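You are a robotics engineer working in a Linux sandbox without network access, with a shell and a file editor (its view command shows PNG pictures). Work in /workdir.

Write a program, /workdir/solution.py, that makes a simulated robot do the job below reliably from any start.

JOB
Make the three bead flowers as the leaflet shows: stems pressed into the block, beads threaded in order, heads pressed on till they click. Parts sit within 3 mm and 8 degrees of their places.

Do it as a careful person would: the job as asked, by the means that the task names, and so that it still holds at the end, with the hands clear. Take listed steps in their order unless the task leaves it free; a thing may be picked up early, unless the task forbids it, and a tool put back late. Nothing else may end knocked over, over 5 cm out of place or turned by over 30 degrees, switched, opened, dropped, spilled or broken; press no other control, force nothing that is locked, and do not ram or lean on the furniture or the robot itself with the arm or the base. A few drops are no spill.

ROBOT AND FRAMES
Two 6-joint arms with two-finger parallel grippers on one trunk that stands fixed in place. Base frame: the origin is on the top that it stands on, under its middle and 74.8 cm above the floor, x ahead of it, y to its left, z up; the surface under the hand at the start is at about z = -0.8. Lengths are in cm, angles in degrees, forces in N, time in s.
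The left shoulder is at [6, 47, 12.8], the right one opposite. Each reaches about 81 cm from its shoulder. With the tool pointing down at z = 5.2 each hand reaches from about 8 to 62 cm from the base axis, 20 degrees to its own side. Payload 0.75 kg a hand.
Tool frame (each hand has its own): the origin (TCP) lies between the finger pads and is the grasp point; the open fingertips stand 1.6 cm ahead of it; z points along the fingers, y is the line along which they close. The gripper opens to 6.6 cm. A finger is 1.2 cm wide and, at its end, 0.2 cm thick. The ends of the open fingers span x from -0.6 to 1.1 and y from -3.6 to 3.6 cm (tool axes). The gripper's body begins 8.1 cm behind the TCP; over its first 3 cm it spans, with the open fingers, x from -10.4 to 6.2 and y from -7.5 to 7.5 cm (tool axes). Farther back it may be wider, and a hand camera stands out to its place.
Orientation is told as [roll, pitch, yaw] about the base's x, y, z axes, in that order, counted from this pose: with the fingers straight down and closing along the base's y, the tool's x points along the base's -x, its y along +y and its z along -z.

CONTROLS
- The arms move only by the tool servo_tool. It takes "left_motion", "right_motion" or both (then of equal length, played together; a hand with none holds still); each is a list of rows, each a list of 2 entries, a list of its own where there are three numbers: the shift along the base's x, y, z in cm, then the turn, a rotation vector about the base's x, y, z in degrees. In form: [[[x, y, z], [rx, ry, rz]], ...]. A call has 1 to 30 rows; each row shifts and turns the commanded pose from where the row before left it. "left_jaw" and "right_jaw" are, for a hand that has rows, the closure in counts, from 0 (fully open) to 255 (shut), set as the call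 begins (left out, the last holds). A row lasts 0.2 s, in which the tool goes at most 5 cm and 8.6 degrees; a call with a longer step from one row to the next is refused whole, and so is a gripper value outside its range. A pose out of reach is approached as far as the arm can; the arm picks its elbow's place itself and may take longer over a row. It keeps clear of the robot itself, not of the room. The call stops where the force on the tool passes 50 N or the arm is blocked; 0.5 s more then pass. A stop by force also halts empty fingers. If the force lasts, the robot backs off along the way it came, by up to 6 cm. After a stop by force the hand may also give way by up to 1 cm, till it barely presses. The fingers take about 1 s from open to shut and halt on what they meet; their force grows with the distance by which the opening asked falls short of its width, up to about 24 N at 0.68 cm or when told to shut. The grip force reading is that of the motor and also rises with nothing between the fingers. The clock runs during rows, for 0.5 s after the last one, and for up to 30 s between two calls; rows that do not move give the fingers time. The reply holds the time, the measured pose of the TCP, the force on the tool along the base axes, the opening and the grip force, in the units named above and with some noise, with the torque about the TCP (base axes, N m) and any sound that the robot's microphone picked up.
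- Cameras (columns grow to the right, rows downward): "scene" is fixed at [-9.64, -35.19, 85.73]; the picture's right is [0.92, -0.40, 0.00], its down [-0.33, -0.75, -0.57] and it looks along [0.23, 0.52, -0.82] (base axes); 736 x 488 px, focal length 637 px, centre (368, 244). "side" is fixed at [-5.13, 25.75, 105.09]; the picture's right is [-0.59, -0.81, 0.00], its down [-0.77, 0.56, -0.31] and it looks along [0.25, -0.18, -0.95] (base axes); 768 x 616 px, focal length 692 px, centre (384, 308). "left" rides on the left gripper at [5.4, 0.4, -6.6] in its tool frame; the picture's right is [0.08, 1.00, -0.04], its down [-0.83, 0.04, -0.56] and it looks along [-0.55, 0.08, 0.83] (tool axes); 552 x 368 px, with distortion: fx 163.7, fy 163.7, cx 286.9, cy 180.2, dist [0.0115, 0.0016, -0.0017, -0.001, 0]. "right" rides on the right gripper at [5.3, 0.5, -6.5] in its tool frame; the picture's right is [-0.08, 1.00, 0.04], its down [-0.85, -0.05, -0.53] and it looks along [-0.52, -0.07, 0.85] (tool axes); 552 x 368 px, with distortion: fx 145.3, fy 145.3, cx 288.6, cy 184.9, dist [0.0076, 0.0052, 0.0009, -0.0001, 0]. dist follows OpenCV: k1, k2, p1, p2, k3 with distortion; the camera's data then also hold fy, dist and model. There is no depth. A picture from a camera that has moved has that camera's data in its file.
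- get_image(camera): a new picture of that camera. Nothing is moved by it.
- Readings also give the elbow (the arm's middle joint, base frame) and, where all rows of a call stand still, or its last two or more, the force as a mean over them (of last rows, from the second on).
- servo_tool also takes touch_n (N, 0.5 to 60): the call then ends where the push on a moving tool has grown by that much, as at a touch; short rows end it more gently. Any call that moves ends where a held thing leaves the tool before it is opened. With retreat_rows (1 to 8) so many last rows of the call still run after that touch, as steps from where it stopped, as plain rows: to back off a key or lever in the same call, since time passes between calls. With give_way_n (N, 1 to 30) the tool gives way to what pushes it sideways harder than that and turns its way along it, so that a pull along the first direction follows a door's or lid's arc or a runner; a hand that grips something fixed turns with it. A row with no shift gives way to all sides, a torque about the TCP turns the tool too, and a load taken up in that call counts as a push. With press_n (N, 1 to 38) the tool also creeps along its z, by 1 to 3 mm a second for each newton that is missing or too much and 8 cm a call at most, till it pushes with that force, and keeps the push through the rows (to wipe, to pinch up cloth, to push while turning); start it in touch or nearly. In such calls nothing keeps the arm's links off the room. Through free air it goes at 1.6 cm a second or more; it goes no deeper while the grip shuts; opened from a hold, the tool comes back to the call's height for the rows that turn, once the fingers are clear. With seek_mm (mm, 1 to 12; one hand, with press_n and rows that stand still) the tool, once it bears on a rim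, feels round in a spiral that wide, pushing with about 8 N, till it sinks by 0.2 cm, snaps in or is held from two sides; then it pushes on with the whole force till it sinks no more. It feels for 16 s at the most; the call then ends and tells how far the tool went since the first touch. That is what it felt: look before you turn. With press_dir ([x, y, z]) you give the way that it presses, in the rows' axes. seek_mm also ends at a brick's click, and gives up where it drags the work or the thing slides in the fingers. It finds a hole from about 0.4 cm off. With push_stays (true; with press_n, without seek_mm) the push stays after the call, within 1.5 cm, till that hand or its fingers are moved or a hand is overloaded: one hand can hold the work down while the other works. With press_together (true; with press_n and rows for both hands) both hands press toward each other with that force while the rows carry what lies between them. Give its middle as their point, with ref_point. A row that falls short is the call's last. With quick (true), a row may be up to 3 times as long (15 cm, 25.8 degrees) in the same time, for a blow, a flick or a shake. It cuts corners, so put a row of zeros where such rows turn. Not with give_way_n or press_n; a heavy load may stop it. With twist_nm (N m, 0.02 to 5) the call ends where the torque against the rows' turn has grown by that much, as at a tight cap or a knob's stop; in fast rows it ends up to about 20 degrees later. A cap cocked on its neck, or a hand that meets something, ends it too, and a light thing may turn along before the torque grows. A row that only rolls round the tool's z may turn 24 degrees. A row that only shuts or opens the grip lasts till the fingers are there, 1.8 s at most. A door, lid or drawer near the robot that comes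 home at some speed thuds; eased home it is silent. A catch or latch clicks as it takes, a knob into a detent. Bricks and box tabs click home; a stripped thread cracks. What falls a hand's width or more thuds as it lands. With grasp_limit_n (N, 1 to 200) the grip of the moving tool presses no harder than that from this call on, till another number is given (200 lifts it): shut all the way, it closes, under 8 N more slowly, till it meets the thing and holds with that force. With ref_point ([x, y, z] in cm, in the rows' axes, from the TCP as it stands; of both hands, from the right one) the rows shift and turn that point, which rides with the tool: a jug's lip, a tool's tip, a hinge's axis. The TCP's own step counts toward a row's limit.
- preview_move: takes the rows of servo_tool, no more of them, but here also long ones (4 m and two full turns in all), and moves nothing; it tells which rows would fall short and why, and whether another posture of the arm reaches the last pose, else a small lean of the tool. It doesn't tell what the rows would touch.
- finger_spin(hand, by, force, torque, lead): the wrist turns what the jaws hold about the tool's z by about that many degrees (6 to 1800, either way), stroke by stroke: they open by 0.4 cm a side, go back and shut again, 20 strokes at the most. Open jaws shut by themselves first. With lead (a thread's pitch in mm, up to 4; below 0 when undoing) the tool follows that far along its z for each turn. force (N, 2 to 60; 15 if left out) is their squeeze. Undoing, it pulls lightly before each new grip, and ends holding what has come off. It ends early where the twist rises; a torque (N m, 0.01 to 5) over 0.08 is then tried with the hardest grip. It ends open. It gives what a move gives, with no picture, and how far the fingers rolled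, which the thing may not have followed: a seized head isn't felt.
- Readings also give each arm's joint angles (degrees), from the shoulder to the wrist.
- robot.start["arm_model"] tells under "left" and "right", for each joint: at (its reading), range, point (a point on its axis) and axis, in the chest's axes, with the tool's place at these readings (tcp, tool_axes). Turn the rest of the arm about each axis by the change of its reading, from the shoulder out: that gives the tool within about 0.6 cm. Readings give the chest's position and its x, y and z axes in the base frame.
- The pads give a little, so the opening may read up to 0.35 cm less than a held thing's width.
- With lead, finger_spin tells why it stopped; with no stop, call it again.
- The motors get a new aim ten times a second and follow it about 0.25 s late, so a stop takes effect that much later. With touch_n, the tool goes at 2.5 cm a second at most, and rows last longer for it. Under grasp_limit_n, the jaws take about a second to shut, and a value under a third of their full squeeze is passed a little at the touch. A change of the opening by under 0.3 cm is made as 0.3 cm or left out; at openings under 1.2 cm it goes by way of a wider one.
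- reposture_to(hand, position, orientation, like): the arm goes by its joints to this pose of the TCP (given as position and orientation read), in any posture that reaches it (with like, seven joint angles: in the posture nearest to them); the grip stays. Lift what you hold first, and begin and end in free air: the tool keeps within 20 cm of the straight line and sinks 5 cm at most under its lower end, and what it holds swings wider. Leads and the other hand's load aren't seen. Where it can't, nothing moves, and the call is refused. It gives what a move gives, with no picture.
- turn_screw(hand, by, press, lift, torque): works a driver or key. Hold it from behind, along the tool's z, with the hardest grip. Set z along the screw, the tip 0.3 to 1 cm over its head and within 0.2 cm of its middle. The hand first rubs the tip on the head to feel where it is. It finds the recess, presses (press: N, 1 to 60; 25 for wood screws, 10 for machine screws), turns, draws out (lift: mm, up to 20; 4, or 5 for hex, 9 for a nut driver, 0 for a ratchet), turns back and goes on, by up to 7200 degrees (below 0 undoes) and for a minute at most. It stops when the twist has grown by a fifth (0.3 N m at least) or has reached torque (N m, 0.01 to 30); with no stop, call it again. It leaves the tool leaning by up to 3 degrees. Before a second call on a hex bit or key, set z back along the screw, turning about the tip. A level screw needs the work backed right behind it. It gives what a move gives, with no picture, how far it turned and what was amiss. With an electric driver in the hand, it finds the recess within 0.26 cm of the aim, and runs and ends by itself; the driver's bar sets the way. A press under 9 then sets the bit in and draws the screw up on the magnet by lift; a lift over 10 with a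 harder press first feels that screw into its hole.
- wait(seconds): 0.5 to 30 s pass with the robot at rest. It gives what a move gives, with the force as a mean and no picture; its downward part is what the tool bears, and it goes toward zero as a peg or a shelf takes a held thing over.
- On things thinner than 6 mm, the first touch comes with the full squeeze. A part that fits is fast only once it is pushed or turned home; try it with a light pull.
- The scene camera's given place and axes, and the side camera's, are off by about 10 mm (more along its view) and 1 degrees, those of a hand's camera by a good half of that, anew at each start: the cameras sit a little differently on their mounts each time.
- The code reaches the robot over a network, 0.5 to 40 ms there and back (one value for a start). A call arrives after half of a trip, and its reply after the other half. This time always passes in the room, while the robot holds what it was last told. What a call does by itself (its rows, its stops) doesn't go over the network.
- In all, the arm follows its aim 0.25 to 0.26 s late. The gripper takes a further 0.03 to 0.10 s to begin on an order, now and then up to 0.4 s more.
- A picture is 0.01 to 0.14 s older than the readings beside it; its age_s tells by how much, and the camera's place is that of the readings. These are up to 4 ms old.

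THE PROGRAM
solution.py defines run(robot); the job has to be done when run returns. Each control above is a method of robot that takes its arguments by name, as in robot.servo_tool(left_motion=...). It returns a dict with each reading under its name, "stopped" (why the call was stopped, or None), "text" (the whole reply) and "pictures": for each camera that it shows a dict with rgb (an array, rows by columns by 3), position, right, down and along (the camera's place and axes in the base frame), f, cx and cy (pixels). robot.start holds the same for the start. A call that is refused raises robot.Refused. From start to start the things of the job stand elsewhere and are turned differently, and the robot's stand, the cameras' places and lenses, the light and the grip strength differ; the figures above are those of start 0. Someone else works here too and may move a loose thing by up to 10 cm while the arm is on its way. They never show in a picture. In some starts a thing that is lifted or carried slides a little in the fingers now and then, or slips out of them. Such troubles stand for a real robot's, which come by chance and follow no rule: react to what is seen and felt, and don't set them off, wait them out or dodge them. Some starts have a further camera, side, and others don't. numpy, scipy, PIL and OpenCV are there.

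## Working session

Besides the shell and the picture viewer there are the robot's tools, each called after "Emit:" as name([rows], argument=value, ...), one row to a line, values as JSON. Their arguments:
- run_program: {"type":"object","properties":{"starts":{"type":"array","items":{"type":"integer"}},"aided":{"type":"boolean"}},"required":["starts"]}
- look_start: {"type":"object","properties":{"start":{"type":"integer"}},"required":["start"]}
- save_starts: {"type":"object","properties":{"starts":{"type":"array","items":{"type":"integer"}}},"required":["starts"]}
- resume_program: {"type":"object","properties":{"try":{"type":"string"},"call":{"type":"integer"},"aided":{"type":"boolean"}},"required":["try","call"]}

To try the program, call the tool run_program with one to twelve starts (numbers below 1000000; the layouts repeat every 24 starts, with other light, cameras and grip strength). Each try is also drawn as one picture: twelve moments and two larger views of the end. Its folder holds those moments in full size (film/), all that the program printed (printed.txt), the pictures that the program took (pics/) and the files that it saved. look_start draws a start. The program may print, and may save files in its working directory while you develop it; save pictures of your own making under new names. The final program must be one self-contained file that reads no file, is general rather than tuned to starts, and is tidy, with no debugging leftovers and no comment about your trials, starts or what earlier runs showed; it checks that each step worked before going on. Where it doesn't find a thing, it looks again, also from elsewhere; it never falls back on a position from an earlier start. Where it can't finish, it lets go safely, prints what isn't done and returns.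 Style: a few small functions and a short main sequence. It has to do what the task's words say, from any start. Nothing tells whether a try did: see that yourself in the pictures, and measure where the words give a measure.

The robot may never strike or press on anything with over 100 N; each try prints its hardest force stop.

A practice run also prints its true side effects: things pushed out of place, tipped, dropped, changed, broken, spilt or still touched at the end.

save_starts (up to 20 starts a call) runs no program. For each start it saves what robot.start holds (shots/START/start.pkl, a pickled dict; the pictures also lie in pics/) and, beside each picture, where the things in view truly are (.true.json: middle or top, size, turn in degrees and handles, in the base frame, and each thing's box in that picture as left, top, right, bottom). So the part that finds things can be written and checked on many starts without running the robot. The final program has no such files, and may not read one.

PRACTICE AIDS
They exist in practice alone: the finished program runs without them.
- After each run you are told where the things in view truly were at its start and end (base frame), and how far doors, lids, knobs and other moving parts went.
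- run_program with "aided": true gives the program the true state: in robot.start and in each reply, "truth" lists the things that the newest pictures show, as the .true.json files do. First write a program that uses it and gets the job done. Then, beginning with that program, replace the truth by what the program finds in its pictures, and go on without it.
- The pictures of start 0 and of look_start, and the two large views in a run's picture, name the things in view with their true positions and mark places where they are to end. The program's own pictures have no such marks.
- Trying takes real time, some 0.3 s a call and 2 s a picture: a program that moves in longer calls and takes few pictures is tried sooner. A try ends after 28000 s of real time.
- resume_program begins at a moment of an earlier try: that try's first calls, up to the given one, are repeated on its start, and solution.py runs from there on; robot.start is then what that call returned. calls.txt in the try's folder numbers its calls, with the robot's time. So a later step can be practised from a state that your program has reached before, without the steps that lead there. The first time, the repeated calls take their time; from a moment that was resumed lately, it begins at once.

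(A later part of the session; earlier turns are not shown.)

```bash
cd /workdir && cat src/g_plan.py
```

```text
# ---------------------------------------------------------------- free space

# Balls (x, y, z, radius) that cover the links, the hand and one finger.
UPPER_ARM_BALLS = np.array([[0, 0, 18, 3], [0, 0, 24, 3], [0, 0, 30, 4.5], [6, -2.5, 30, 3.5], [6, 2.5, 30, 3.5]])
FOREARM_BALLS = lattice([0], [0], np.arange(4, 30, 3.6), [3.5])
HAND_BALLS = np.r_[lattice([-1.9, 0.8], np.linspace(-5.7, 5.7, 5), [-8.6], [2.4]), lattice([0], [0], [-13, -16.5, -20], [4]),
                   [[6, 0.4, -7.4, 1.7], [4.5, 0, -10.5, 1.8], [-8.7, 0, -11.5, 3.7], [-5, 0, -14, 2.8]]]
FINGER_BALLS = np.array([[0.3 + side * spread, y, z, radius] for side in (-1, 1) for spread, y, z, radius in
                         [(0.3, 0.1, 1.3, 0.3), (0.4, 0.3, 0.3, 0.45), (0.6, 0.6, -1.2, 0.75),
                          (1.1, 1.2, -3.2, 1.5), (1.4, 1.3, -5.5, 1.7)]])
LEAST_ROOM = 0.15


def post(place, radius, half_height, lean=0.0):
    return Solid(Pose(place, turn(Y * lean)), np.array([radius, radius, half_height]), radius)


def robot_solids(arms):
    """The trunk and the arms' bases."""
    solids = [post(0 * Z, 5.5, 4), post(0 * Z, 4.2, 10), post(8 * Z, 3, 60, -19)]
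    for foot in (flat(arm.shoulder) for arm in arms):
        solids += [Solid(Pose(foot - 6 * X), np.array([16.5, 10.5, 1])), post(foot, 8.5, 8.5), post(foot, 6.7, 19)]
    return solids


def balls(arm, q, gap, load=None):
    """Middles and radii of balls that cover an arm and the part that it holds."""
    upper, fore, _, tool = arm.links(q)
    finger = FINGER_BALLS + [0, gap / 2, 0, 0]
    groups = [(upper, UPPER_ARM_BALLS), (fore, FOREARM_BALLS), (tool, np.r_[HAND_BALLS, finger, finger * [1, -1, 1, 1]])]
    if load:
        heights = np.arange(min(load.radius, load.height / 2), load.height, 1.5)
        groups.append((tool * load.pose, lattice([0], [0], heights, [load.radius])))
    return np.concatenate([frame(group[:, :3]) for frame, group in groups]), np.concatenate([g[:, 3] for _, g in groups])


def stacked(solids):
    """Many solids as one, whose distance has a row for each."""
    p, rotations, half, rounding = map(np.array, zip(*[(s.pose.p, s.pose.R, s.half, s.rounding) for s in solids]))
    return Solid(Pose(p[:, None], rotations), half[:, None], rounding[:, None])


class Room:
    """The free space round all things but one part."""

    def __init__(self, scene, arms, part=None, extra=()):
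        fixed = robot_solids(arms) + scene.stands + scene.leaflet.sheets + scene.walls
        self.solids = stacked([*fixed, *scene.solids(but=part), *extra])
        self.clutter, self.table = stacked(scene.clutter + scene.walls), scene.table

    def clearance(self, arm, q, gap, load=None, height=-2):
        """How far an arm stays from all things, and from a height over the table."""
        middles, radii = balls(arm, q, gap, load)
        return min(np.min(self.solids.distance(middles) - radii), np.min(middles[:, 2] - radii) - self.table - height)

    def crowds(self, arm, pose):
        return self.clearance(arm, arm.joints_for(pose), FULL_GAP, arm.load) < 2

    def allows(self, arm, poses):
        """Whether the tool can go straight through some poses with room to spare."""
        least = min(self.clearance(arm, arm.goal, arm.gap, arm.load) - 0.3, 1)
        path = [q for a, b in zip(poses, poses[1:]) for q in arm.postures(a, b, 2)][:-1]
        return all(q is not None and self.clearance(arm, q, arm.gap, arm.load) > least for q in path)

    def cost(self, arm, pose, rise, gap):
        """How awkward it is to come straight down onto a pose; infinite if it can't be done."""
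        postures = []
        for height in np.linspace(0, rise, 3):
            postures.append(arm.joints_for(pose + height * Z, 6))
            if postures[-1] is None:
                return np.inf
        middles, radii = balls(arm, postures[0], gap)
        lows = middles[:, 2] - radii - self.table
        room = min(lows[radii > 1].min() + 0.3, *(self.clearance(arm, q, gap) for q in postures))
        if room < LEAST_ROOM:
            return np.inf
        clutter = np.min(self.clutter.distance(middles[lows < 3]) - radii[lows < 3], initial=0.5)
        _, _, elbow, roll, _, spin = postures[-1]
        strain = (max(65 - elbow, 0) / 20) ** 2 + (max(elbow - 150, 0) / 15) ** 2 + (roll / 45) ** 2 + (spin / 150) ** 2
        own_base = np.min((norm(flat(middles - arm.shoulder)) - radii)[lows < 15], initial=12.5)
        return strain + 1.5 / min(room, 2) + 3 * (0.5 - clutter) + 12.5 - own_base

    def route(self, arm, goal, gap):
        """Postures by which an arm gets to a goal: the shortest way that leaves room."""
        def room(a, b):
            count = int(np.sum(abs(a - b) * [1, 1, 0.8, 0.3, 0.5, 0.2]) / 2) + 2
            return min(self.clearance(arm, q, gap, arm.load, 2) for q in np.linspace(a, b, count))

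        def ways_out(q):
            lifts = [arm.joints_for(arm.tool(q) + height * Z) for height in (4, 8, 13, 18)]
            ways = [[q]] + [[q, lift] for lift in lifts if lift is not None]
            ways += [way + [np.array([q[0], 2, 78, 0, 100, q[5]])] for way in ways]
            return [(min(map(room, way, way[1:] or way)), way) for way in ways]

        starts, ends = ways_out(arm.goal), ways_out(goal)
        wanted = min(2, starts[0][0] - 0.1, ends[0][0] - 0.1)
        routes = [(min(a, b), out[-1], back[-1], out + back[::-1]) for a, out in starts for b, back in ends]
        best = (-np.inf, None)
        for most, a, b, route in sorted(routes, key=lambda item: np.sum(5 + norm(np.diff(item[3], axis=0)[:, :3]))):
            if best[0] < min(most, wanted):
                best = max(best, (min(most, room(a, b)), route[1:]), key=lambda item: item[0])
        if best[0] < min(wanted, 0):
            raise Failed(f"no free way for the {arm.side} arm")
        return best[1]


# ---------------------------------------------------------------- planning grasps

PAD = np.array([0.3, 0, FINGERTIP])   # the middle between the fingers' ends
HOVER, EASY = 6.0, 6.0                # height of approach; cost up to which no other plan is tried
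MOUNT_TILTS = {"stem": (-56, 35), "bead": (-56, 56), "head": (-35, 35)}   # at which the hand can see and push


@dataclass
class Move:
    """An arm carries a part from the tool pose grasp to the tool pose target; held is its pose in the tool's frame."""
    cost: float = np.inf
    arm: Arm = None
    held: Pose = None
    grasp: Pose = None
    target: Pose = None
    mounts: bool = False


def cheapest(moves):
    return min(moves, key=lambda move: move.cost, default=Move())


def opening(part, held):
    return min(2 * abs(held(part.points)[:, 1]).max() + 1.7, FULL_GAP)


def grasp_pose(part, yaw, tilt):
    """The fingers reach a little beyond the part's middle. They touch the ground only for a lying stem."""
    tool = tool_pose(part.middle, yaw, tilt)
    spare = (part.middle - part.base)[2] - (-0.25 if part.sort == "stem" else 0.35) - 0.5 * abs(tool.R[2, 0])
    return tool * Pose(Z * min(0.45 if part.sort == "bead" else 0.75, spare / -tool.axis[2]) - PAD)


def grasps(part):
    """Lists of tool poses that hold a part alike."""
    tilts = range(-30, 41, 10) if part.upright else [-45, *range(-40, 41, 10), 45, 50]
    if abs(part.pose.axis[2]) > 0.9:
        yaws = heading(part.pose.R[:, 0]) + (45 + 90 * np.arange(4) if part.sides == 4 else
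                                             90 + np.arange(0, 360, 180 / (part.sides or 12)))
        return [[grasp_pose(part, yaw, tilt) for yaw in yaws] for tilt in tilts]
    yaws = heading(part.pose.axis) + np.arange(0, 360, 180 if part.sort != "bead" else 90 if part.sides else 45)
    return [[grasp_pose(part, yaw, tilt)] for yaw in yaws for tilt in tilts]


def aligned(tool, held, goal):
    """The tool pose, turned as little as can be, that puts a held part's foot and axis onto those of a goal."""
    rotation = swing((tool * held).axis, goal.axis) @ tool.R
    return Pose(goal.p - rotation @ held.p, rotation)


class Planner:
    """Finds the next move for one part. It shuns the tool poses of moves that failed."""

    def __init__(self, scene, arms, part, failed=(), extra=()):
        self.scene, self.arms, self.part, self.flower = scene, arms, part, scene.flower_of(part)
        self.room, self.due = Room(scene, arms, part, extra), part is self.flower.to_do[0]
        self.shunned = [pose for move in failed for pose in (move.grasp, move.target) if pose]
        self.held = [Move(0, arm, arm.load.pose, arm.pose) for arm in arms if arm.load]

    def cost(self, arm, pose, rise, gap, usual_tilt):
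        repeats = sum(norm(pose.p - other.p) < 3 and norm(turn_between(pose.R, other.R)) < 35 for other in self.shunned)
        return self.room.cost(arm, pose, rise, gap) + (angle(pose.axis, -Z) / usual_tilt) ** 2 + 4 * repeats

    def holds(self, part):
        """Each arm's cheapest grasp for each way to hold a part. Only a head has a right way up."""
        ends = [part] if part.upright or part.sort == "head" else [part, part.at(part.pose * Pose(Z * part.height, DOWN))]
        moves = []
        for end in ends:
            for arm, poses in itertools.product(self.arms, grasps(end)):
                gap = opening(end, poses[0].inv * end.pose)
                moves.append(cheapest(Move(self.cost(arm, pose, HOVER, gap, 18), arm, pose.inv * end.pose, pose) for pose in poses))
        return sorted(moves, key=lambda move: move.cost)

    def carry(self, holds, goals, rise=HOVER):
        """The cheapest way to bring the part to one of some poses."""
        best = Move()
        for hold in holds:
            gap = opening(self.part, hold.held)
            for target in (goal * hold.held.inv for goal in goals if hold.cost < best.cost):
                cost = hold.cost + self.cost(hold.arm, target, rise, gap, 25)
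                best = cheapest([best, replace(hold, cost=cost, target=target)])
        return best

    def stand(self, holds, place, rise=HOVER):
        return self.carry(holds, [Pose(place, turn(Z * yaw)) for yaw in np.arange(0.0, 360, 20)], rise)

    def mount(self, holds):
        flower, (least, most) = self.flower, MOUNT_TILTS[self.part.sort]
        holds = [hold for hold in holds if least < heading(-hold.held.axis[[2, 0]]) < most]
        return replace(self.stand(holds, flower.foot(Z * (flower.mouth - flower.depth)), flower.depth + 4), mounts=True)

    def press(self):
        """The cheapest way to set shut fingertips on top of the flower."""
        top = max((part.pose(Z * part.height) for part in self.flower.parts[:self.flower.done]), key=Z.dot) + 0.4 * Z
        tools = [tool_pose(top, yaw, tilt) * Pose(-PAD) for yaw, tilt in lattice(range(0, 360, 20), [-15, 0, 10, 20])]
        return cheapest(Move(self.cost(arm, tool, 4, 0, 10), arm, target=tool) for arm in self.arms for tool in tools)

    def spots(self, start):
        """Free places on the table that the arms nearest to a start and to the flower reach well."""
        places = lattice(np.arange(8, 50, 1.5), np.arange(-18, 50, 1.5), [self.scene.table + 1])
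        free = np.minimum(self.room.solids.distance(places).min(0), self.room.clutter.distance(places).min(0) + 1)
        score = np.minimum(free, 7) - 0.02 * norm(places - start) - 100 * (free < self.part.radius + 1.5)
        for end in (start, self.flower.foot.p):
            arm = min(self.arms, key=lambda arm: norm(arm.shoulder - end))
            score -= 0.6 * np.maximum(abs(norm(flat(places - arm.shoulder)) - 39) - 11, 0)
        for _ in range(4):
            place = places[np.argmax(score)]
            if score.max() > -50:
                yield place - Z
            score[norm(places - place) < 7] = -100

    def with_outlook(self, move, part, best):
        """The better of the best move so far and one that leaves the part lying so, with the cost of going on from there."""
        if move.cost >= best.cost:
            return best
        holds = self.holds(part)
        if not self.due:
            then = holds[0]
        elif part.upright or part.sort == "stem":
            then = self.mount(holds)
        else:
            then = self.stand(holds, self.scene.ground(part.middle))
        return cheapest([best, replace(move, cost=move.cost + then.cost)])

    def fetch(self):
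        """Mounts the part if that is due and easy; else stands it on a better spot, or first lays it another way round."""
        holds = self.held or self.holds(self.part)
        part, stands = self.part.at(self.part.pose or holds[0].grasp * holds[0].held), self.part.sort != "stem"
        best = self.mount(holds) if not stands or (self.due and part.upright and not self.held) else Move()
        spots = list(self.spots(part.middle)) if best.cost > EASY else []
        for spot in spots * stands:
            best = self.with_outlook(self.stand(holds, spot), part.at(Pose(spot)), best)
        return best if best.cost < np.inf or part.upright else self.turn_over(part, holds, spots)

    def turn_over(self, part, holds, spots):
        """Lays a part down another way round; a head that lies on its face is set on its edge."""
        best, ways = Move(), [(holds, part.pose.R)]
        if part.pose.axis[2] < -0.7:
            ways = [([hold], turn(tip * hold.grasp.R[:, 1]) @ part.pose.R) for hold in holds for tip in (90, -90)]
        for (some, rotation), spot, yaw in itertools.product(ways, spots, np.arange(0.0, 360, 45)):
            laid = part.laid(spot, turn(Z * yaw) @ rotation)
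            best = self.with_outlook(self.carry(some, [laid.pose]), laid, best)
        return best

    def lay_aside(self):
        return cheapest(self.stand(self.held, spot) for spot in self.spots(self.flower.foot.p))

    def next_move(self):
        if self.part.pose is None and not self.held:
            raise Failed(f"the {self.part} is not in sight")
        move = self.fetch() if self.flower.firm else self.press()
        if move.cost == np.inf:
            raise Failed(f"no way to get at the {self.part}")
        return move


def hemmed_in(scene, arms, part):
    """Whether the flowers, once they stand, will be much in the way to a loose part."""
    flowers = [post(flower.foot.p, 2, flower.parts[0].height) for flower in scene.flowers]
    now, later = (Planner(scene, arms, part, extra=extra).holds(part)[0].cost for extra in ([], flowers))
    return later > now + EASY
```

```bash
cd /workdir && cat src/h_act.py src/i_main.py
```

```text
# ---------------------------------------------------------------- handling one part

# Offsets (ahead, sideways) at which a part is offered when it meets a rim.
PECKS = [(0, 0), (-0.1, 0), (-0.03, 0), (-0.06, 0.1), (-0.06, -0.1), (0.12, 0), (-0.18, 0), (0.08, 0.13), (0.08, -0.13),
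         (0.26, 0), (-0.28, 0)]
FREE_WAY = {"stem": 1.55, "bead": 0.7, "head": 0.65}    # a part that gets this far is not on a rim
PROBE_WAY = {"stem": 1.95, "bead": 1.95, "head": 1.05}
GRIPPED_PUSH, MOST_PUSH = 16, 40   # the hardest push on a part in the fingers, and with shut fingertips


def travel(arm, room, pose, gap):
    """Brings the hand to a pose by a free way; empty fingers take the given opening."""
    goal, arm.lead = arm.joints_for(pose), np.zeros(6)
    if goal is None:
        raise Failed(f"out of the {arm.side} arm's reach")
    for via in room.route(arm, goal, gap):
        arm.play([via], None if arm.load else gap)


def glance(arm, room, pose, point, all_round=False):
    """Views of a point from two free places beside a pose of the tool or from all round, and then from that pose."""
    way, side, views = flat(point - pose(arm.mount.p)), 3 * pose.R[:, 1], []
    ahead, far = unit(way) * np.clip(norm(way), 4, 6), way + 9 * circle(5 * all_round)
    for shift in (*far, ahead + side, 0.4 * ahead - side, ahead - side, side, -side, ahead + 4 * Z, -0.6 * ahead, 4 * Z):
        if len(views) < 2 + 3 * all_round and room.allows(arm, [arm.tool(arm.goal), pose + shift, pose]):
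            arm.line(pose + shift)
            views.append(look(arm))
    arm.line(pose)
    return views + [look(arm)]


def examine(arm, room, part, move):
    """Looks closely at a part and gives the precise grasp; or None, with the part's pose mended, if it rests otherwise."""
    travel(arm, room, move.grasp + HOVER * Z, opening(part, move.held))
    middle = move.grasp(move.held(Z * part.waist))
    views = glance(arm, room, move.grasp + (HOVER - 1) * Z, middle, part.sort != "head" and not part.upright)
    way = part.pose.axis if part.sort == "stem" else Z
    found = [locate(views, part.at(part.pose + shift * way), 1.4, 0.8) for shift in (0, 0.9, -0.9)]
    pose, shown = max(found, key=lambda item: item[1] - 0.02 * norm(item[0].p - part.pose.p))
    note("see", part, views, pose, shown)  #DEV
    if part.sort != "stem":
        other, better = surest(locate(views, guess, 1.2, 0.6) for guess in part.resting(part.base, part.leans))
        if better > shown: say("   other", angle(other.axis, Z), heading(other.axis), better)  #DEV
        if better > max(shown + 0.04, SURE) and (shown < FAINT or angle(other.axis, pose.axis) > 15):
            part.pose = other
            return None
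    if shown < FAINT:
        raise Failed(f"the {part} is no longer where it was")
    return pose * part.pose.inv * move.grasp


def take(arm, part, move, grasp):
    """Grips a part and lifts it."""
    arm.sink(grasp, PAD)
    arm.grip(0)
    held = arm.pose.inv * grasp * move.held
    note("grip", part, arm, grasp, held, move)  #DEV
    width = 2 * part.radius if part.sort == "stem" else np.ptp(move.held(part.points)[:, 1])
    if not 0.87 * width - 0.13 < arm.gap < 1.2 * width:
        raise Failed(f"the fingers have no good hold of the {part}")
    arm.load, part.pose = part.at(held + Y * (move.held.p - held.p)), None
    arm.line(grasp + HOVER * Z, 1.2)


def let_go(arm):
    """Opens the fingers and tells where the part was."""
    pose, gap, arm.load = arm.pose * arm.load.pose, opening(arm.load, arm.load.pose), None
    arm.grip(gap)
    return pose


def back_off(arm):
    """Lifts the hand clear after trouble. It keeps a part that it still holds."""
    if arm.gap < 0.2:
        arm.load = None
    if not arm.load:
        arm.grip(min(arm.gap + 1, FULL_GAP))
    arm.play([q for q in arm.postures(arm.pose, arm.pose + HOVER * Z, 1.5) if q is not None])
    arm.sync()


def check_hold(arm, views):
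    """Measures how the part sits in the fingers, in which it may have slid or tipped, and masks it in the views."""
    part, riding = arm.load.at(arm.pose * arm.load.pose), [view.in_hand() for view in views]
    across = arm.pose.R[:, 1]
    tip = {"stem": 4 * across, "bead": 7 * np.cross(across, Z), "head": 0 * Z}[part.sort]
    slips = [(np.zeros(6), 0)] + [(np.r_[-way * Z, 0, 0, 0], 0.15) for way in (0.5, 1)]
    slips += [(np.r_[0, 0, 0, count * tip], 0.05) for count in (1, -1, 2, -2) if tip.any()]
    found = [(part.pose, FAINT)]
    for slip, doubt in slips:
        guess = part.at(nudged(part.pose, slip, part.waist * Z))
        pose, counts = measure(riding, guess, 0.7 + 0.05 * part.height, [0.2, 0.2, 0.2, 2, 2])
        found.append((pose, certainty(part, counts) - doubt))
    note("hold", arm, views, *surest(found), [c for _, c in found[1:]])  #DEV
    arm.load.pose = arm.pose.inv * surest(found)[0]
    for view in views:
        view.hide_load()


def put_down(arm, room, part, move):
    """Sets the held part down on the table."""
    travel(arm, room, move.target + HOVER * Z, arm.gap)
    check_hold(arm, [look(arm)])
    target = aligned(move.target, arm.load.pose, move.target * move.held)
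    arm.sink(target + -0.2 * Z, PAD)
    note("put", part, arm, target)  #DEV
    pose = let_go(arm)
    part.pose = pose + Z * (move.target(move.held.p) - pose.p)
    arm.line(target + HOVER * Z, 2)


def find_flower(views, flower):
    """Measures where a flower stands."""
    foot, counts = measure(views, flower.column(), 1.2, [1, 1, 0.3, 1, 1])
    note("column", flower, flower.column(), views, foot, counts)  #DEV
    if np.sort(counts[0] / (counts[1] + 8))[-2:].mean() < SURE:
        raise Failed("the block is no longer where it was")
    flower.stand(foot)


def engage(arm, room, flower, hover):
    """Offers the held part till stem and hole find each other; gives the tool pose at which to let go."""
    for ahead, sideways in PECKS:
        views = glance(arm, room, hover, flower.foot.p)
        check_hold(arm, views)
        find_flower(views, flower)
        entry = aligned(hover, arm.load.pose, Pose(flower.foot(Z * flower.mouth)))
        entry += ahead * np.cross(entry.R[:, 1], Z) + sideways * entry.R[:, 1]
        arm.sink(entry + 0.3 * Z, arm.load.pose.p)
        note("over", flower, arm, entry, (ahead, sideways), [look(arm)])  #DEV
        way = arm.probe(entry, PROBE_WAY[arm.load.sort])
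        if way > FREE_WAY[arm.load.sort]:
            return entry + -Z * (min(way, flower.depth) if arm.load.sort == "bead" else flower.depth)
        note("blocked", flower, arm, entry, [look(arm)])  #DEV
        arm.line(entry + 4 * Z, 1.5)
    raise Failed(f"the {arm.load} does not go on")


def push(arm, pose, most):
    """Pushes down harder and harder, till the thing below clicks."""
    for force in np.arange(6, 1.3 * most, 4):
        if "snap" not in Arm.heard and arm.push < most and arm.pose.p[2] > pose.p[2] - 1.6:
            arm.press(pose, force)
            say("      press", force, arm.push, arm.pose.p - pose.p)  #DEV
    arm.press(pose, 0)


def find_mounted(views, part):
    """The pose of a part on its flower, or None if it does not show there."""
    pose, shown = locate(views, replace(part, pieces=[piece for piece in part.pieces if piece.colour]), 0.6, 0.4)
    note("sits", part, views, pose, shown)  #DEV
    return pose if shown > SURE and norm(pose.p - part.pose.p) < 1 else None


def mount(arm, room, flower, move):
    """Puts the held part on its flower."""
    sort, hover, Arm.heard = arm.load.sort, move.target + (flower.depth + 4) * Z, ""
    travel(arm, room, hover, arm.gap)
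    end = engage(arm, room, flower, hover)
    if sort == "head":
        push(arm, end, GRIPPED_PUSH)
    else:
        arm.line(end, 0.7)
    note("in", flower, arm, end)  #DEV
    flower.add(let_go(arm), firm="snap" in Arm.heard)
    arm.line(hover, 2)
    if sort == "bead":
        flower.firm = bool(find_mounted(glance(arm, room, hover, flower.foot.p), flower.last))


def make_sure(arm, room, flower, move):
    """Looks for the part that was put on last. Shut fingertips press a stem or a head till it clicks."""
    part, hover = flower.last, move.target + 4 * Z
    travel(arm, room, hover, FULL_GAP)
    views = glance(arm, room, hover, flower.foot.p)
    pose = part.sort == "head" and find_mounted(views, part)
    if not pose:
        find_flower(views, flower)
        pose = find_mounted(views, part)
    if not pose:
        flower.undo()
        raise Failed(f"the {part} is not on its flower")
    if part.sort != "bead":
        touch = move.target + ((pose if part.sort == "head" else part.pose)(Z * part.height) - move.target(PAD))
        arm.grip(0)
        arm.sink(touch + 0.2 * Z, PAD)
        arm.line(touch + -0.2 * Z)
        push(arm, touch, MOST_PUSH)
        arm.line(hover)
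        if "snap" not in Arm.heard:
            raise Failed(f"the {part} did not click")
    flower.firm = True


# ---------------------------------------------------------------- the job

# Viewpoints (x, y, z, yaw, tilt) from which the hand cameras see the whole table.
TOURS = {"left": [(39, 40, 24, 20, -15), (40, 40, 26, 30, 15), (37, 40, 25, 67, 8), (30, 39, 24, 113, -4),
                  (34, 34, 25, 100, -15), (31, 22, 24, 62, -8), (26, 12, 25, 0, 25), (14, 14, 24, 10, 0),
                  (36, 7, 24, -22, 6), (22, 4, 24, -70, 15), (16, 16, 24, -108, -13), (30, 20, 24, -140, -15),
                  (34, 20, 24, -76, -15), (35, 38, 24, -120, -3), (39, 44, 24, -140, -15), (31, 37, 25, -30, 0)],
         "right": [(29, -23, 24, 99, 6), (39, -13, 24, 41, 20), (26, -2, 24, 79, -2), (16, -6, 24, 18, -8),
                   (35, -5, 24, -56, -12), (23, -12, 24, -95, -2), (36, -16, 24, -44, -9), (29, -37, 25, 20, 0)]}
RESTS = {"left": (30, 45, 25, 0, 0), "right": (30, -45, 25, 0, 0)}
MOST_MOVES, MOST_TRIES = 12, 5   # moves for one part, and tries for one move


def viewpoint(arm, x, y, z, yaw, tilt):
    """A pose high over the table, and higher by what hangs from the hand."""
    return tool_pose([x, y, z + (arm.load.waist if arm.load else 0)], yaw, tilt)


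class Builder:
    """Works with one arm at a time while the other one rests."""

    def __init__(self, robot):
        self.troubles, self.scene, self.part = (Failed, robot.Refused), None, None
        self.arms = [Arm(robot, side) for side in TOURS]
        self.busy = self.arms[-1]

    def go(self, pose):
        if self.scene:
            travel(self.busy, Room(self.scene, self.arms), pose, FULL_GAP)
        else:
            self.busy.play([self.busy.joints_for(pose)], FULL_GAP)

    def use(self, arm):
        """Sends the arm that worked last to its resting place unless it goes on."""
        if self.busy is not arm:
            self.go(viewpoint(self.busy, *RESTS[self.busy.side]))
        self.busy = arm or self.busy

    def tour(self, scatter):
        """Pictures of the whole table, from viewpoints that are scattered round the usual ones."""
        views = []
        for arm in self.arms:
            self.use(arm)
            for place in TOURS[arm.side]:
                pose = viewpoint(arm, *(place + scatter * RANDOM.uniform(-1, 1, 5) * [1, 1, 0.3, 5, 2]))
                if arm.joints_for(pose) is not None and not (self.scene and Room(self.scene, self.arms).crowds(arm, pose)):
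                    self.go(pose)
                    views.append(look(arm))
        return views

    def get_bearings(self):
        """Calibrates the arms, reads the leaflet and finds the kit."""
        for arm in self.arms:
            arm.sync()
        for scatter in (0, 1, 1.5):
            try:
                matches = Matches(self.tour(scatter))
                calibrate(self.arms, matches)
                self.scene = Scene(matches.views, matches.points())
                note("scene", self)  #DEV
                return
            except Failed as trouble:
                print(f"Looking again: {trouble}")
        raise Failed("the kit was not found")

    def advance(self, tried):
        """Plans a move with the part at hand, unlike those that were tried, and makes it."""
        planner = Planner(self.scene, self.arms, self.part, tried)
        move, room, flower = planner.next_move(), planner.room, planner.flower
        note("move", self, planner.part, move)  #DEV
        tried.append(move)
        self.use(move.arm)
        if not flower.firm:
            return make_sure(move.arm, room, flower, move)
        if not move.arm.load:
            grasp = examine(move.arm, room, self.part, move)
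            if not grasp:
                return None
            take(move.arm, self.part, move, grasp)
        if move.mounts:
            return mount(move.arm, room, flower, move)
        return put_down(move.arm, room, self.part, move)

    def recover(self):
        """A part that slipped right over its flower may be on it. After other trouble, all is looked at anew."""
        arm, flower = self.busy, self.scene.flower_of(self.part)
        pose = arm.load and arm.pose * arm.load.pose
        back_off(arm)
        if pose and not arm.load and norm(flat(pose.p - flower.foot.p)) < 1 and self.part is flower.to_do[0]:
            flower.add(pose, firm=False)
        else:
            if self.part in self.scene.loose:
                self.part.pose = None
            self.scene.survey(self.tour(3), held=arm.load and self.part)
            note("scene", self)  #DEV

    def handle(self, part):
        """Makes one move with a part. After trouble it looks again and tries another way."""
        self.part, tried = part, []
        for failures in range(MOST_TRIES):
            try:
                if failures:
                    self.recover()
                return self.advance(tried)
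            except self.troubles as trouble:
                print(f"Trouble with the {part}: {trouble}")
        raise Failed(f"the {part} could not be handled")

    def add(self, flower):
        """Mounts a flower's next part."""
        part = flower.to_do[0]
        for _ in range(MOST_MOVES):
            self.handle(part)
            if part not in flower.to_do:
                return
        raise Failed(f"the {part} could not be mounted")

    def make_room(self):
        """Moves the beads and heads that the flowers would hem in to free spots."""
        for part in self.scene.loose:
            if part.sort != "stem" and part.pose and hemmed_in(self.scene, self.arms, part):
                self.handle(part)

    def withdraw(self):
        """Sets down what a hand still holds and takes the hands clear."""
        for arm in self.arms:
            try:
                if arm.load:
                    planner = Planner(self.scene, self.arms, self.part)
                    self.use(arm)
                    put_down(arm, planner.room, self.part, planner.lay_aside())
                self.use(None)
            except self.troubles as trouble:
                print(f"The {self.busy.side} hand is not clear: {trouble}")


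def run(robot):
    builder = Builder(robot)
    try:
        builder.get_bearings()
        builder.make_room()
        for sort in ("stem", "bead", "head"):
            for flower in sorted(builder.scene.flowers, key=lambda flower: flower.parts[0].height):
                while flower.to_do and flower.to_do[0].sort == sort:
                    builder.add(flower)
        print("The three flowers are made.")
    except builder.troubles as trouble:
        left = [str(part) for flower in builder.scene.flowers for part in flower.to_do] if builder.scene else ["all parts"]
        print(f"Stopped: {trouble}. Not mounted: {', '.join(left)}.")
    builder.withdraw()
```

```bash
cd /workdir && cat src/d_parts.py src/f_scene.py
```

```text
# ---------------------------------------------------------------- the kit

STEMS = {"yellow": (9.07, 3), "green": (13.7, 5), "orange": (12.55, 4)}   # length, and beads that fit on it
BEADS = {"green": ("round", 3), "purple": ("cube", 2), "teal": ("barrel", 1), "pink": ("round", 2),
         "orange": ("disc", 2), "yellow": ("barrel", 1), "white": ("round", 1)}
BLOCK, RING_SPACING, STEM_DEPTH, HEAD_DEPTH = np.array([22, 8, 3.2]), 7.0, 2.2, 1.2


@dataclass(eq=False)
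class Part:
    """A part of the kit. Its frame lies in the middle of its foot, with z up along its hole."""
    sort: str
    colour: str
    pieces: list
    waist: float            # height at which it is gripped
    leans: tuple = (0,)     # leans at which it can rest, the usual one first
    sides: int = 0          # faces or petals; 0 for a round part
    pose: Pose = None       # None while its place is unknown

    def __post_init__(self):
        self.points = np.concatenate([piece.points for piece in self.pieces])
        self.radius, self.height = norm(flat(self.points)).max(), self.points[:, 2].max()

    def __str__(self):
        return f"{self.colour} {self.sort}"

    @property
    def middle(self):
        return self.pose(self.waist * Z)

    @property
    def base(self):
        """The place on the ground under its middle."""
        return flat(self.middle) + Z * self.pose(self.points)[:, 2].min()

    @property
    def upright(self):
        return angle(self.pose.axis, Z) < 20

    @property
    def solid(self):
        half = np.array([self.radius, self.radius, self.height / 2])
        return Solid(self.pose * Pose(half * Z), half, self.radius)

    def laid(self, place, rotation):
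        """The part as it touches the ground with its middle over a place."""
        return self.at(Pose(place - flat(rotation[:, 2]) * self.waist - Z * np.min(self.points @ rotation[2]), rotation))

    def resting(self, place, leans):
        """The ways in which the part can rest at a place with some leans."""
        yaws = np.arange(0, 360, 15 if self.sort == "stem" else 45)
        spins = np.arange(3) * 120 / self.sides if self.sides else [0]
        return [self.laid(place, turn(Z * yaw) @ turn(Y * lean) @ turn(Z * 180 / (self.sides or 0.5)))
                for lean in leans for yaw in (yaws if lean % 180 else spins)]

    def at(self, pose):
        return replace(self, pose=pose)

    def scaled(self, scale):
        pieces = [replace(piece, points=scale * piece.points) for piece in self.pieces]
        return replace(self, pieces=pieces, waist=scale * self.waist)


def bead(colour, form):
    radius, end, half, *leans = {"round": (1.2, 0.62, 1.03, 47, 76), "disc": (1.5, 1.4, 0.57),
                                 "barrel": (0.98, 0.74, 1.3, 83), "cube": (1.38, 1.38, 1.0, 90)}[form]
    profile = [(np.sqrt(radius**2 - (radius**2 - end**2) * t * t), half * (1 + t)) for t in np.linspace(-1, 1, 7)]
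    sides = 4 if form == "cube" else 0
    holes = [Piece(lathe([(0.43, half + way * half)], 16), None, way * Z) for way in (1, -1)]
    return Part("bead", colour, [Piece(lathe(profile, sides or 24), colour)] + holes, half, (0, *leans), sides)


def blossom(colour, petals, spread, width, low, high):
    plate = [lathe([(width, low), (width, high)], 16) + spread * way for way in circle(petals)]
    plate.append(lathe([(spread, low), (spread, high)]))
    eye = lathe([(0.78, high), (0.73, high + 0.28), (0.4, high + 0.43), (0, high + 0.48)])
    pieces = on_socket([Piece(points, colour) for points in plate] + [Piece(eye, "yellow", Z)])
    return Part("head", colour, pieces, (low + high) / 2, (0, 49, 90, 180), petals)


def rod(colour, radius, low, high):
    return Piece(lathe([(radius - 0.1, low), (radius, low + 0.4), (radius, high - 0.1), (radius - 0.05, high)], 16), colour)


def on_socket(pieces):
    return [Piece(lathe([(0.98, 0), (0.92, 1.45)]), "green"), *pieces, Piece(lathe([(0.98, 0)]), "green", -Z)]


def kit():
    cup = lathe([(0.9, 1.45), (1.25, 1.7), (1.53, 2.2), (1.65, 3), (1.56, 3.75), (1.38, 4.62)])
    parts = [Part("stem", colour, [rod(colour.replace("green", "olive"), 0.28, 0, length)], length - 2, (90, 72))
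             for colour, (length, _) in STEMS.items()]
    parts += [Part("head", "red", on_socket([Piece(cup, "red")]), 3.0, (78, 0, 180)),
              blossom("blue", 5, 1.3, 0.97, 1.45, 2.4), blossom("white", 9, 1.77, 0.51, 1.4, 2.25)]
    return parts + [bead(colour, form) for colour, (form, count) in BEADS.items() for _ in range(count)]


def ring(colour, scale):
    """A coloured ring on the block and the hole in it."""
    return [Piece(1.8 * scale * circle(32), colour, Z), Piece(0.41 * scale * circle(16), None, Z)]


def nudged(pose, x, pivot):
    """A pose shifted by x[:3] and turned by x[3:] about a point of its own."""
    return Pose(pose(pivot) + x[:3], turn(x[3:6]) @ pose.R) * Pose(-pivot)


def share(counts):
    """The share of some outlines that lies on edges."""
    return counts[0].sum() / (counts[1].sum() + 8)


def measure(views, part, reach, spread):
    """The pose of a part that lies within reach of where it is thought to be, and how well its pieces show there.

    spread tells by how much it may be shifted along x, y, z and tipped about x, y.
    """
    def model(x):
        return list(itertools.product([nudged(part.pose, x, part.waist * Z)], part.pieces))
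    x, counts = fit(views, model, [*spread, 15 if part.sides or not part.upright else 0.01], reach)
    return nudged(part.pose, x, part.waist * Z), counts


def certainty(part, counts):
    """How well a part shows: the mean share of its outlines of each colour, and of its holes, that lies on edges.

    Holes that are out of sight count as a faint match.
    """
    colours = np.array([piece.colour or "" for piece in part.pieces])
    groups = [counts[:, colours == colour] for colour in set(colours) if colour]
    shares = [share(group) for group in groups if group[1].sum() > 0.08 * counts[1].sum()] or [0]
    hits, points = counts[:, colours == ""].sum(1)
    return np.mean(shares + [(hits + 6) / (points + 20)] * ("" in colours))


def surest(found):
    return max(found, key=lambda item: item[1])


def locate(views, part, reach, rise=0.3):
    """The pose of a part that may be off by reach and rise, and how certain it is. A standing stem has its end in a hole."""
    lean = 0.5 if part.upright else 2
    if part.sort == "stem" and part.upright:
        part, lean = replace(part, pieces=[rod(part.pieces[0].colour, part.radius, 4.2, part.height)]), 1.5
    pose, counts = measure(views, part, reach, [reach, reach, rise, lean, lean])
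    return pose, certainty(part, counts)


# ---------------------------------------------------------------- the scene

RACK = np.array([20.5, 6.5, 3.0])
USUAL_TABLE = -0.5
SURE, FAINT = 0.4, 0.25   # the share of an outline that must show to find a part, and to know it again


@dataclass(eq=False)
class Flower:
    parts: list          # stem, beads, head
    scale: float
    foot: Pose           # the middle of its ring on the block
    done: int = 0        # how many of the parts are mounted
    firm: bool = True    # false till the last of them has clicked or, if it is a bead, has been seen in its place

    @property
    def last(self):
        return self.parts[self.done - 1]

    @property
    def to_do(self):
        return self.parts[self.done - (not self.firm):]

    def seat(self, index):
        """How far above the ring the foot of one of its parts belongs."""
        return {"stem": -STEM_DEPTH * self.scale, "bead": sum(part.height for part in self.parts[1:index]),
                "head": self.parts[0].height - (STEM_DEPTH + HEAD_DEPTH) * self.scale}[self.parts[index].sort]

    @property
    def mouth(self):
        """How far above the ring the next part meets the flower."""
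        return self.parts[0].height + self.seat(0) if self.done else 0.0

    @property
    def depth(self):
        """How far the hand takes the next part beyond the mouth. A bead slides the rest."""
        part, whole = self.parts[self.done], self.mouth - self.seat(self.done)
        return max(2.5, whole - 4.5) if part.sort == "bead" else whole

    def stand(self, foot):
        self.foot = foot
        for index, part in enumerate(self.parts[:self.done]):
            part.pose = foot * Pose(Z * self.seat(index), turn(Z * heading((foot.inv * part.pose).R[:, 0])))

    def add(self, pose, firm):
        self.parts[self.done].pose, self.done, self.firm = pose, self.done + 1, firm
        self.stand(self.foot)

    def undo(self):
        self.last.pose, self.done, self.firm = None, self.done - 1, True

    def column(self):
        """The ring and all that surely is mounted on it, as one upright thing."""
        stem, count = self.parts[0], len(self.parts) - len(self.to_do)
        pieces = ring(stem.colour, self.scale)
        for part in self.parts[1:count][-2:]:
            pieces += [Piece((self.foot.inv * part.pose)(p.points), p.colour) for p in part.pieces if p.faces is None]
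        if 0 < count < len(self.parts):
            pieces.append(rod(stem.colour, stem.radius, sum(part.height for part in self.parts[1:count]), self.mouth))
        return Part("flower", stem.colour, pieces, self.mouth, pose=Pose(self.foot.p, swing(self.foot.axis, Z) @ self.foot.R))

    def map(self, views):
        """How much each place looks like the flower's ring, beads and head."""
        levels = [(part.middle, part.radius, part.colour) for part in self.parts[1:self.done]]
        return np.mean([spot(mosaic(views, TABLE + Z * middle, sharpness=3), radius, colour)
                        for middle, radius, colour in levels + [(self.foot.p, 1.8, self.parts[0].colour)]], 0)


def find_block(views, flowers, stretch):
    """The pose of the block's top, with x from the first ring to the last, and by how much it is larger than thought."""
    first, second, third = (flower.map(views) + 0.02 for flower in flowers)
    spacing, columns = RING_SPACING * flowers[0].scale, [flower.column().pieces for flower in flowers]
    guesses = []
    for place, score in peaks(second, 30):
        scores = score * value_at(first, place - spacing * circle(120)) * value_at(third, place + spacing * circle(120))
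        guesses.append((scores.max(), Pose(place + Z * flowers[1].foot.p, turn(Z * 3.0 * scores.argmax()))))

    def model(x):
        top = Pose(guess.p + x[:3], turn(Z * x[3]) @ guess.R * (1 + x[4]))
        return [(top * Pose(X * spacing * (i - 1)), piece) for i, pieces in enumerate(columns) for piece in pieces]
    for _, guess in sorted(guesses, key=lambda item: -item[0])[:5]:
        x, counts = fit(nearest_views(views, guess.p, 8), model, [1, 1, 0.6, 5, stretch], 1.0)
        say("   block", share(counts))  #DEV
        if share(counts) > FAINT:
            return Pose(guess.p + x[:3], turn(Z * x[3]) @ guess.R), 1 + x[4]
    raise Failed("the block was not found")


class Scene:
    """What is known of the things on the table."""

    def __init__(self, views, points):
        self.leaflet = Leaflet(views, points)
        orders, foot = self.leaflet.read(kit()), Pose(Z * (USUAL_TABLE + BLOCK[2]))
        self.block, self.scale = find_block(views, [Flower(parts, 1, foot) for parts in orders], 0.06)
        self.table = self.block.p[2] - BLOCK[2] * self.scale
        self.flowers = [Flower([part.scaled(self.scale) for part in parts], self.scale, self.block) for parts in orders]
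        self.rack = self.first_views = None
        self.survey(views)
        self.first_views = views
        self.walls = [self.find_wall(views, -self.leaflet.pose.axis, 0), self.find_wall(views, -self.leaflet.pose.R[:, 0], 1)]
        self.clutter = self.find_clutter(mosaic(views, TABLE + Z * (self.table + 1.5)))

    @property
    def parts(self):
        return [part for flower in self.flowers for part in flower.parts]

    @property
    def loose(self):
        return [part for flower in self.flowers for part in flower.parts[flower.done:]]

    @property
    def stands(self):
        half = BLOCK * self.scale / 2
        return [Solid(self.block + -half * Z, half, 2)] + ([self.rack] if self.rack else [])

    def flower_of(self, part):
        return next(flower for flower in self.flowers if part in flower.parts)

    def solids(self, but=None):
        return [part.solid for part in self.parts if part.pose is not None and part is not but]

    def ground(self, places):
        """The places on the table, the block or the rack under some points."""
        height = np.full(places.shape[:-1], self.table)
        for stand in self.stands:
            height[stand.distance(flat(places) + stand.pose.p * Z) < 0] = stand.pose.p[2] + stand.half[2]
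        return flat(places) + height[..., None] * Z

    def survey(self, views, held=None):
        """Finds the block and all loose parts in views from above, first where they were and then anywhere."""
        for view in views:
            view.hide_load()
            for sheet in self.leaflet.sheets:
                view.hide(sheet.pose(lattice(np.linspace(-1, 1, 9), np.linspace(-0.7, 1, 9), [1]) * sheet.half))
        self.block = find_block(views, self.flowers, 0.001)[0]
        for index, flower in enumerate(self.flowers):
            flower.stand(self.block * Pose(X * RING_SPACING * self.scale * (index - 1)))
        for part in self.loose:
            pose, shown = match(views, [part]) if part.pose else (None, 0)
            part.pose = pose if shown > SURE else None
        for part in sorted(self.loose, key=lambda part: (-part.height if part.sort != "bead" else part.colour == "white")):
            if part.pose is None and part is not held:
                part.pose = self.choose(views, (self.stem_guesses if part.sort == "stem" else self.guesses)(part, views))
        self.rack = self.find_rack() or self.rack
        if not self.rack:
            raise Failed("the stems were not found")

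    def stem_guesses(self, stem, views):
        """A stem stands in the rack, unless it fell."""
        yield [([stem.at(Pose(flat(place) + Z * (self.table + 0.6)))], score)
               for place, score in self.likely(standing_map, views, stem, self.table)]
        if self.rack:
            yield [(stem.resting(place, stem.leans), score)
                   for place, score in self.likely(lying_map, views, stem, self.ground(TABLE))]

    def guesses(self, part, views):
        """A bead or a head is on the table in its usual way, unless it fell."""
        for level, usual in itertools.product((self.table, self.block.p[2]), (True, False)):
            leans, odds = (part.leans[:1], 1.75) if usual else (part.leans, 1)
            yield [(part.resting(place, leans), odds * score)
                   for place, score in self.likely(part_map, views, part, level, usual) if abs(place[2] - level) < 1]

    def likely(self, chart, views, *what):
        """The highest free peaks of a map. What was there at the first look counts for less."""
        before = cv2.dilate(chart(self.first_views, *what), np.ones((5, 5))) if self.first_views else 0
        now = chart(views, *what)
        places = [(self.ground(place), score) for place, score in peaks(now - 0.7 * np.minimum(now, before), 50)]
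        return [(place, score) for place, score in places
                if self.is_free(place + 1.5 * Z) and all(norm(flat(place - view.arm.shoulder)) > 12 for view in views)][:12]

    def is_free(self, point):
        return all(solid.distance(point) > 0.3 for solid in self.solids() + self.leaflet.sheets)

    def choose(self, views, rounds):
        """Tries a part's outline at the peaks of its maps till one fits well, and gives the pose where both agree best."""
        best, chosen, clear = 0.07, None, False
        for candidates in rounds:
            for guesses, score in candidates:
                pose, shown = match(views, guesses) if 0.7 * score > best else (None, 0)
                if shown > 0.3: say("  ", guesses[0], pose.p, angle(pose.axis, Z), shown, float(score))  #DEV
                if shown > SURE and shown**3 * score > best and self.is_free(guesses[0].at(pose).middle):
                    best, chosen, clear = shown**3 * score, pose, shown > 0.6
            if clear and best > 0.15:
                break
        return chosen

    def find_rack(self):
        """The rack, while all three stems stand in it."""
        feet = [part.pose(Z) for part in self.loose if part.sort == "stem" and part.pose and part.upright]
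        if len(feet) < len(STEMS):
            return None
        a, b = max(itertools.combinations(feet, 2), key=lambda pair: norm(pair[0] - pair[1]))
        half = RACK * self.scale / 2
        return Solid(Pose(flat(a + b) / 2 + Z * (self.table + half[2]), turn(Z * heading(b - a))), half)

    def find_wall(self, views, way, gap):
        """The wall beyond all things in some direction from the leaflet. It stands a gap off the wooden table's edge."""
        frame = Pose(flat(self.leaflet.pose.p) + Z * self.table, turn(Z * heading(way)))
        things = np.concatenate([thing.points for thing in self.stands + self.solids()])
        places = grid(frame.inv(things)[:, 0].max(initial=16) + np.array([-1, 14]), (-40, 45))
        wood = likeness(mosaic(views, frame(places)), "wood")
        drop = np.percentile(wood[:-6] - wood[6:], 82, axis=1)
        edge = places[3 + np.argmax(drop) if drop.max() > 0.08 else -1, 0, 0]
        return Solid(frame * Pose(X * (edge + gap + 20)), np.array([20, 200, 200]))

    def find_clutter(self, image):
        """Low posts on the coloured things that are no part of the kit."""
        usual = cv2.medianBlur(image.astype(np.uint8), 45).astype(np.float32)
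        coloured = norm((logs(image) - logs(usual)) @ CHROMA_AXES) > 0.17
        places = TABLE[::6, ::6][coloured[::6, ::6]] + Z * (self.table + 1.1)
        for thing in self.stands + self.leaflet.sheets + self.solids():
            places = places[thing.distance(places) > 1.5]
        return [Solid(Pose(place), np.array([1.3, 1.3, 1.1]), 1.3) for place in places]


def match(views, guesses):
    """The best fitting pose of a part, from some guesses at one place, and how certain it is."""
    part = guesses[0]
    views = nearest_views(views, part.pose(Z * min(part.height, 7)))
    pose, shown = surest(locate(views, guess, 0.9) for guess in guesses)
    for change in RANDOM.normal(0, [0.3, 0.3, 0.6, 0, 0, 15], (8, 6)):
        if 0.2 < shown < 0.7:
            pose, shown = surest([(pose, shown), locate(views, part.at(nudged(pose, change, part.waist * Z)), 0.7)])
    return pose, shown


def thin_lines(stem, views):
    """Pictures that keep only thin lines of a stem's colour."""
    lines = [cv2.morphologyEx(likeness(view.colours, stem.pieces[0].colour), cv2.MORPH_TOPHAT, np.ones((13, 13)))
             for view in views]
    return [cv2.merge([cv2.dilate(line, np.ones((3, 3)))] * 2) for line in lines]


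def standing_map(views, stem, table):
    """How much each place looks like a stem that stands in the rack."""
    lines = thin_lines(stem, views)
    layers = [mosaic(views, TABLE + Z * (table + height), sharpness=1, images=lines)[..., 0]
              for height in np.linspace(RACK[2] + 0.6, stem.height, 4)]
    return np.mean(np.sqrt(layers), 0) ** 2


def lying_map(views, stem, ground):
    """How much each place looks like the middle of a stem that lies on the ground."""
    layer = np.sqrt(mosaic(views, ground + Z * stem.radius, images=thin_lines(stem, views))[..., 0])
    spots = circle(72)[:36, None] * np.linspace(-0.48, 0.48, 11)[:, None] * stem.height
    return np.max([np.mean([value_at(layer, TABLE + offset) for offset in line], 0) for line in spots], 0) ** 2


@functools.lru_cache(32)
def top_view(views, height):
    return mosaic(views, TABLE + Z * height, sharpness=4)


def part_map(views, part, level, usual):
    """How much each place at a level looks like a bead or a head to a hand that came near it."""
    maps = []
    for arm in {view.arm for view in views}:
        own = tuple(view for view in views if view.arm is arm)
        side, top = (top_view(own, level + min((1.1, 2.0, 2.6), key=lambda layer: abs(layer - height)))
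                     for height in (min(part.waist, 2), part.height))
        nearness = np.clip(1.8 - np.min([norm(flat(TABLE - view.pose.p)) for view in own], 0) / 35, 0, 1)
        maps.append(nearness * (upright_look(part, side, top) if usual and not part.leans[0] else any_look(part, side)))
    return np.max(maps, 0)


def any_look(part, side):
    if part.colour != "white":
        return spot(side, 0.95 * part.radius, part.colour)
    light = logs(side).mean(2)
    bright = around(light, 0, 0.8 * part.radius) - around(light, part.radius, part.radius + 0.6)
    marks = [spot(side, 0.9, piece.colour) for piece in part.pieces if piece.colour and piece.faces is not None]
    return np.max([np.tanh(5 * abs(bright)) * around(likeness(side, "white"), 0, 0.8 * part.radius), *marks], 0)


def upright_look(part, side, top):
    if part.sort == "head":
        return spot(top, 0.8, "yellow") * around(likeness(top, part.colour), 1.2, 1.9)
    if part.colour == "white":
        return hole(top) * around(likeness(top, "white") * top.mean(2) / 255, 0.5, 1.0)
    body = any_look(part, side)
    return (cv2.dilate(body, np.ones((5, 5))) + 0.2) * hole(top) + 0.2 * body
```

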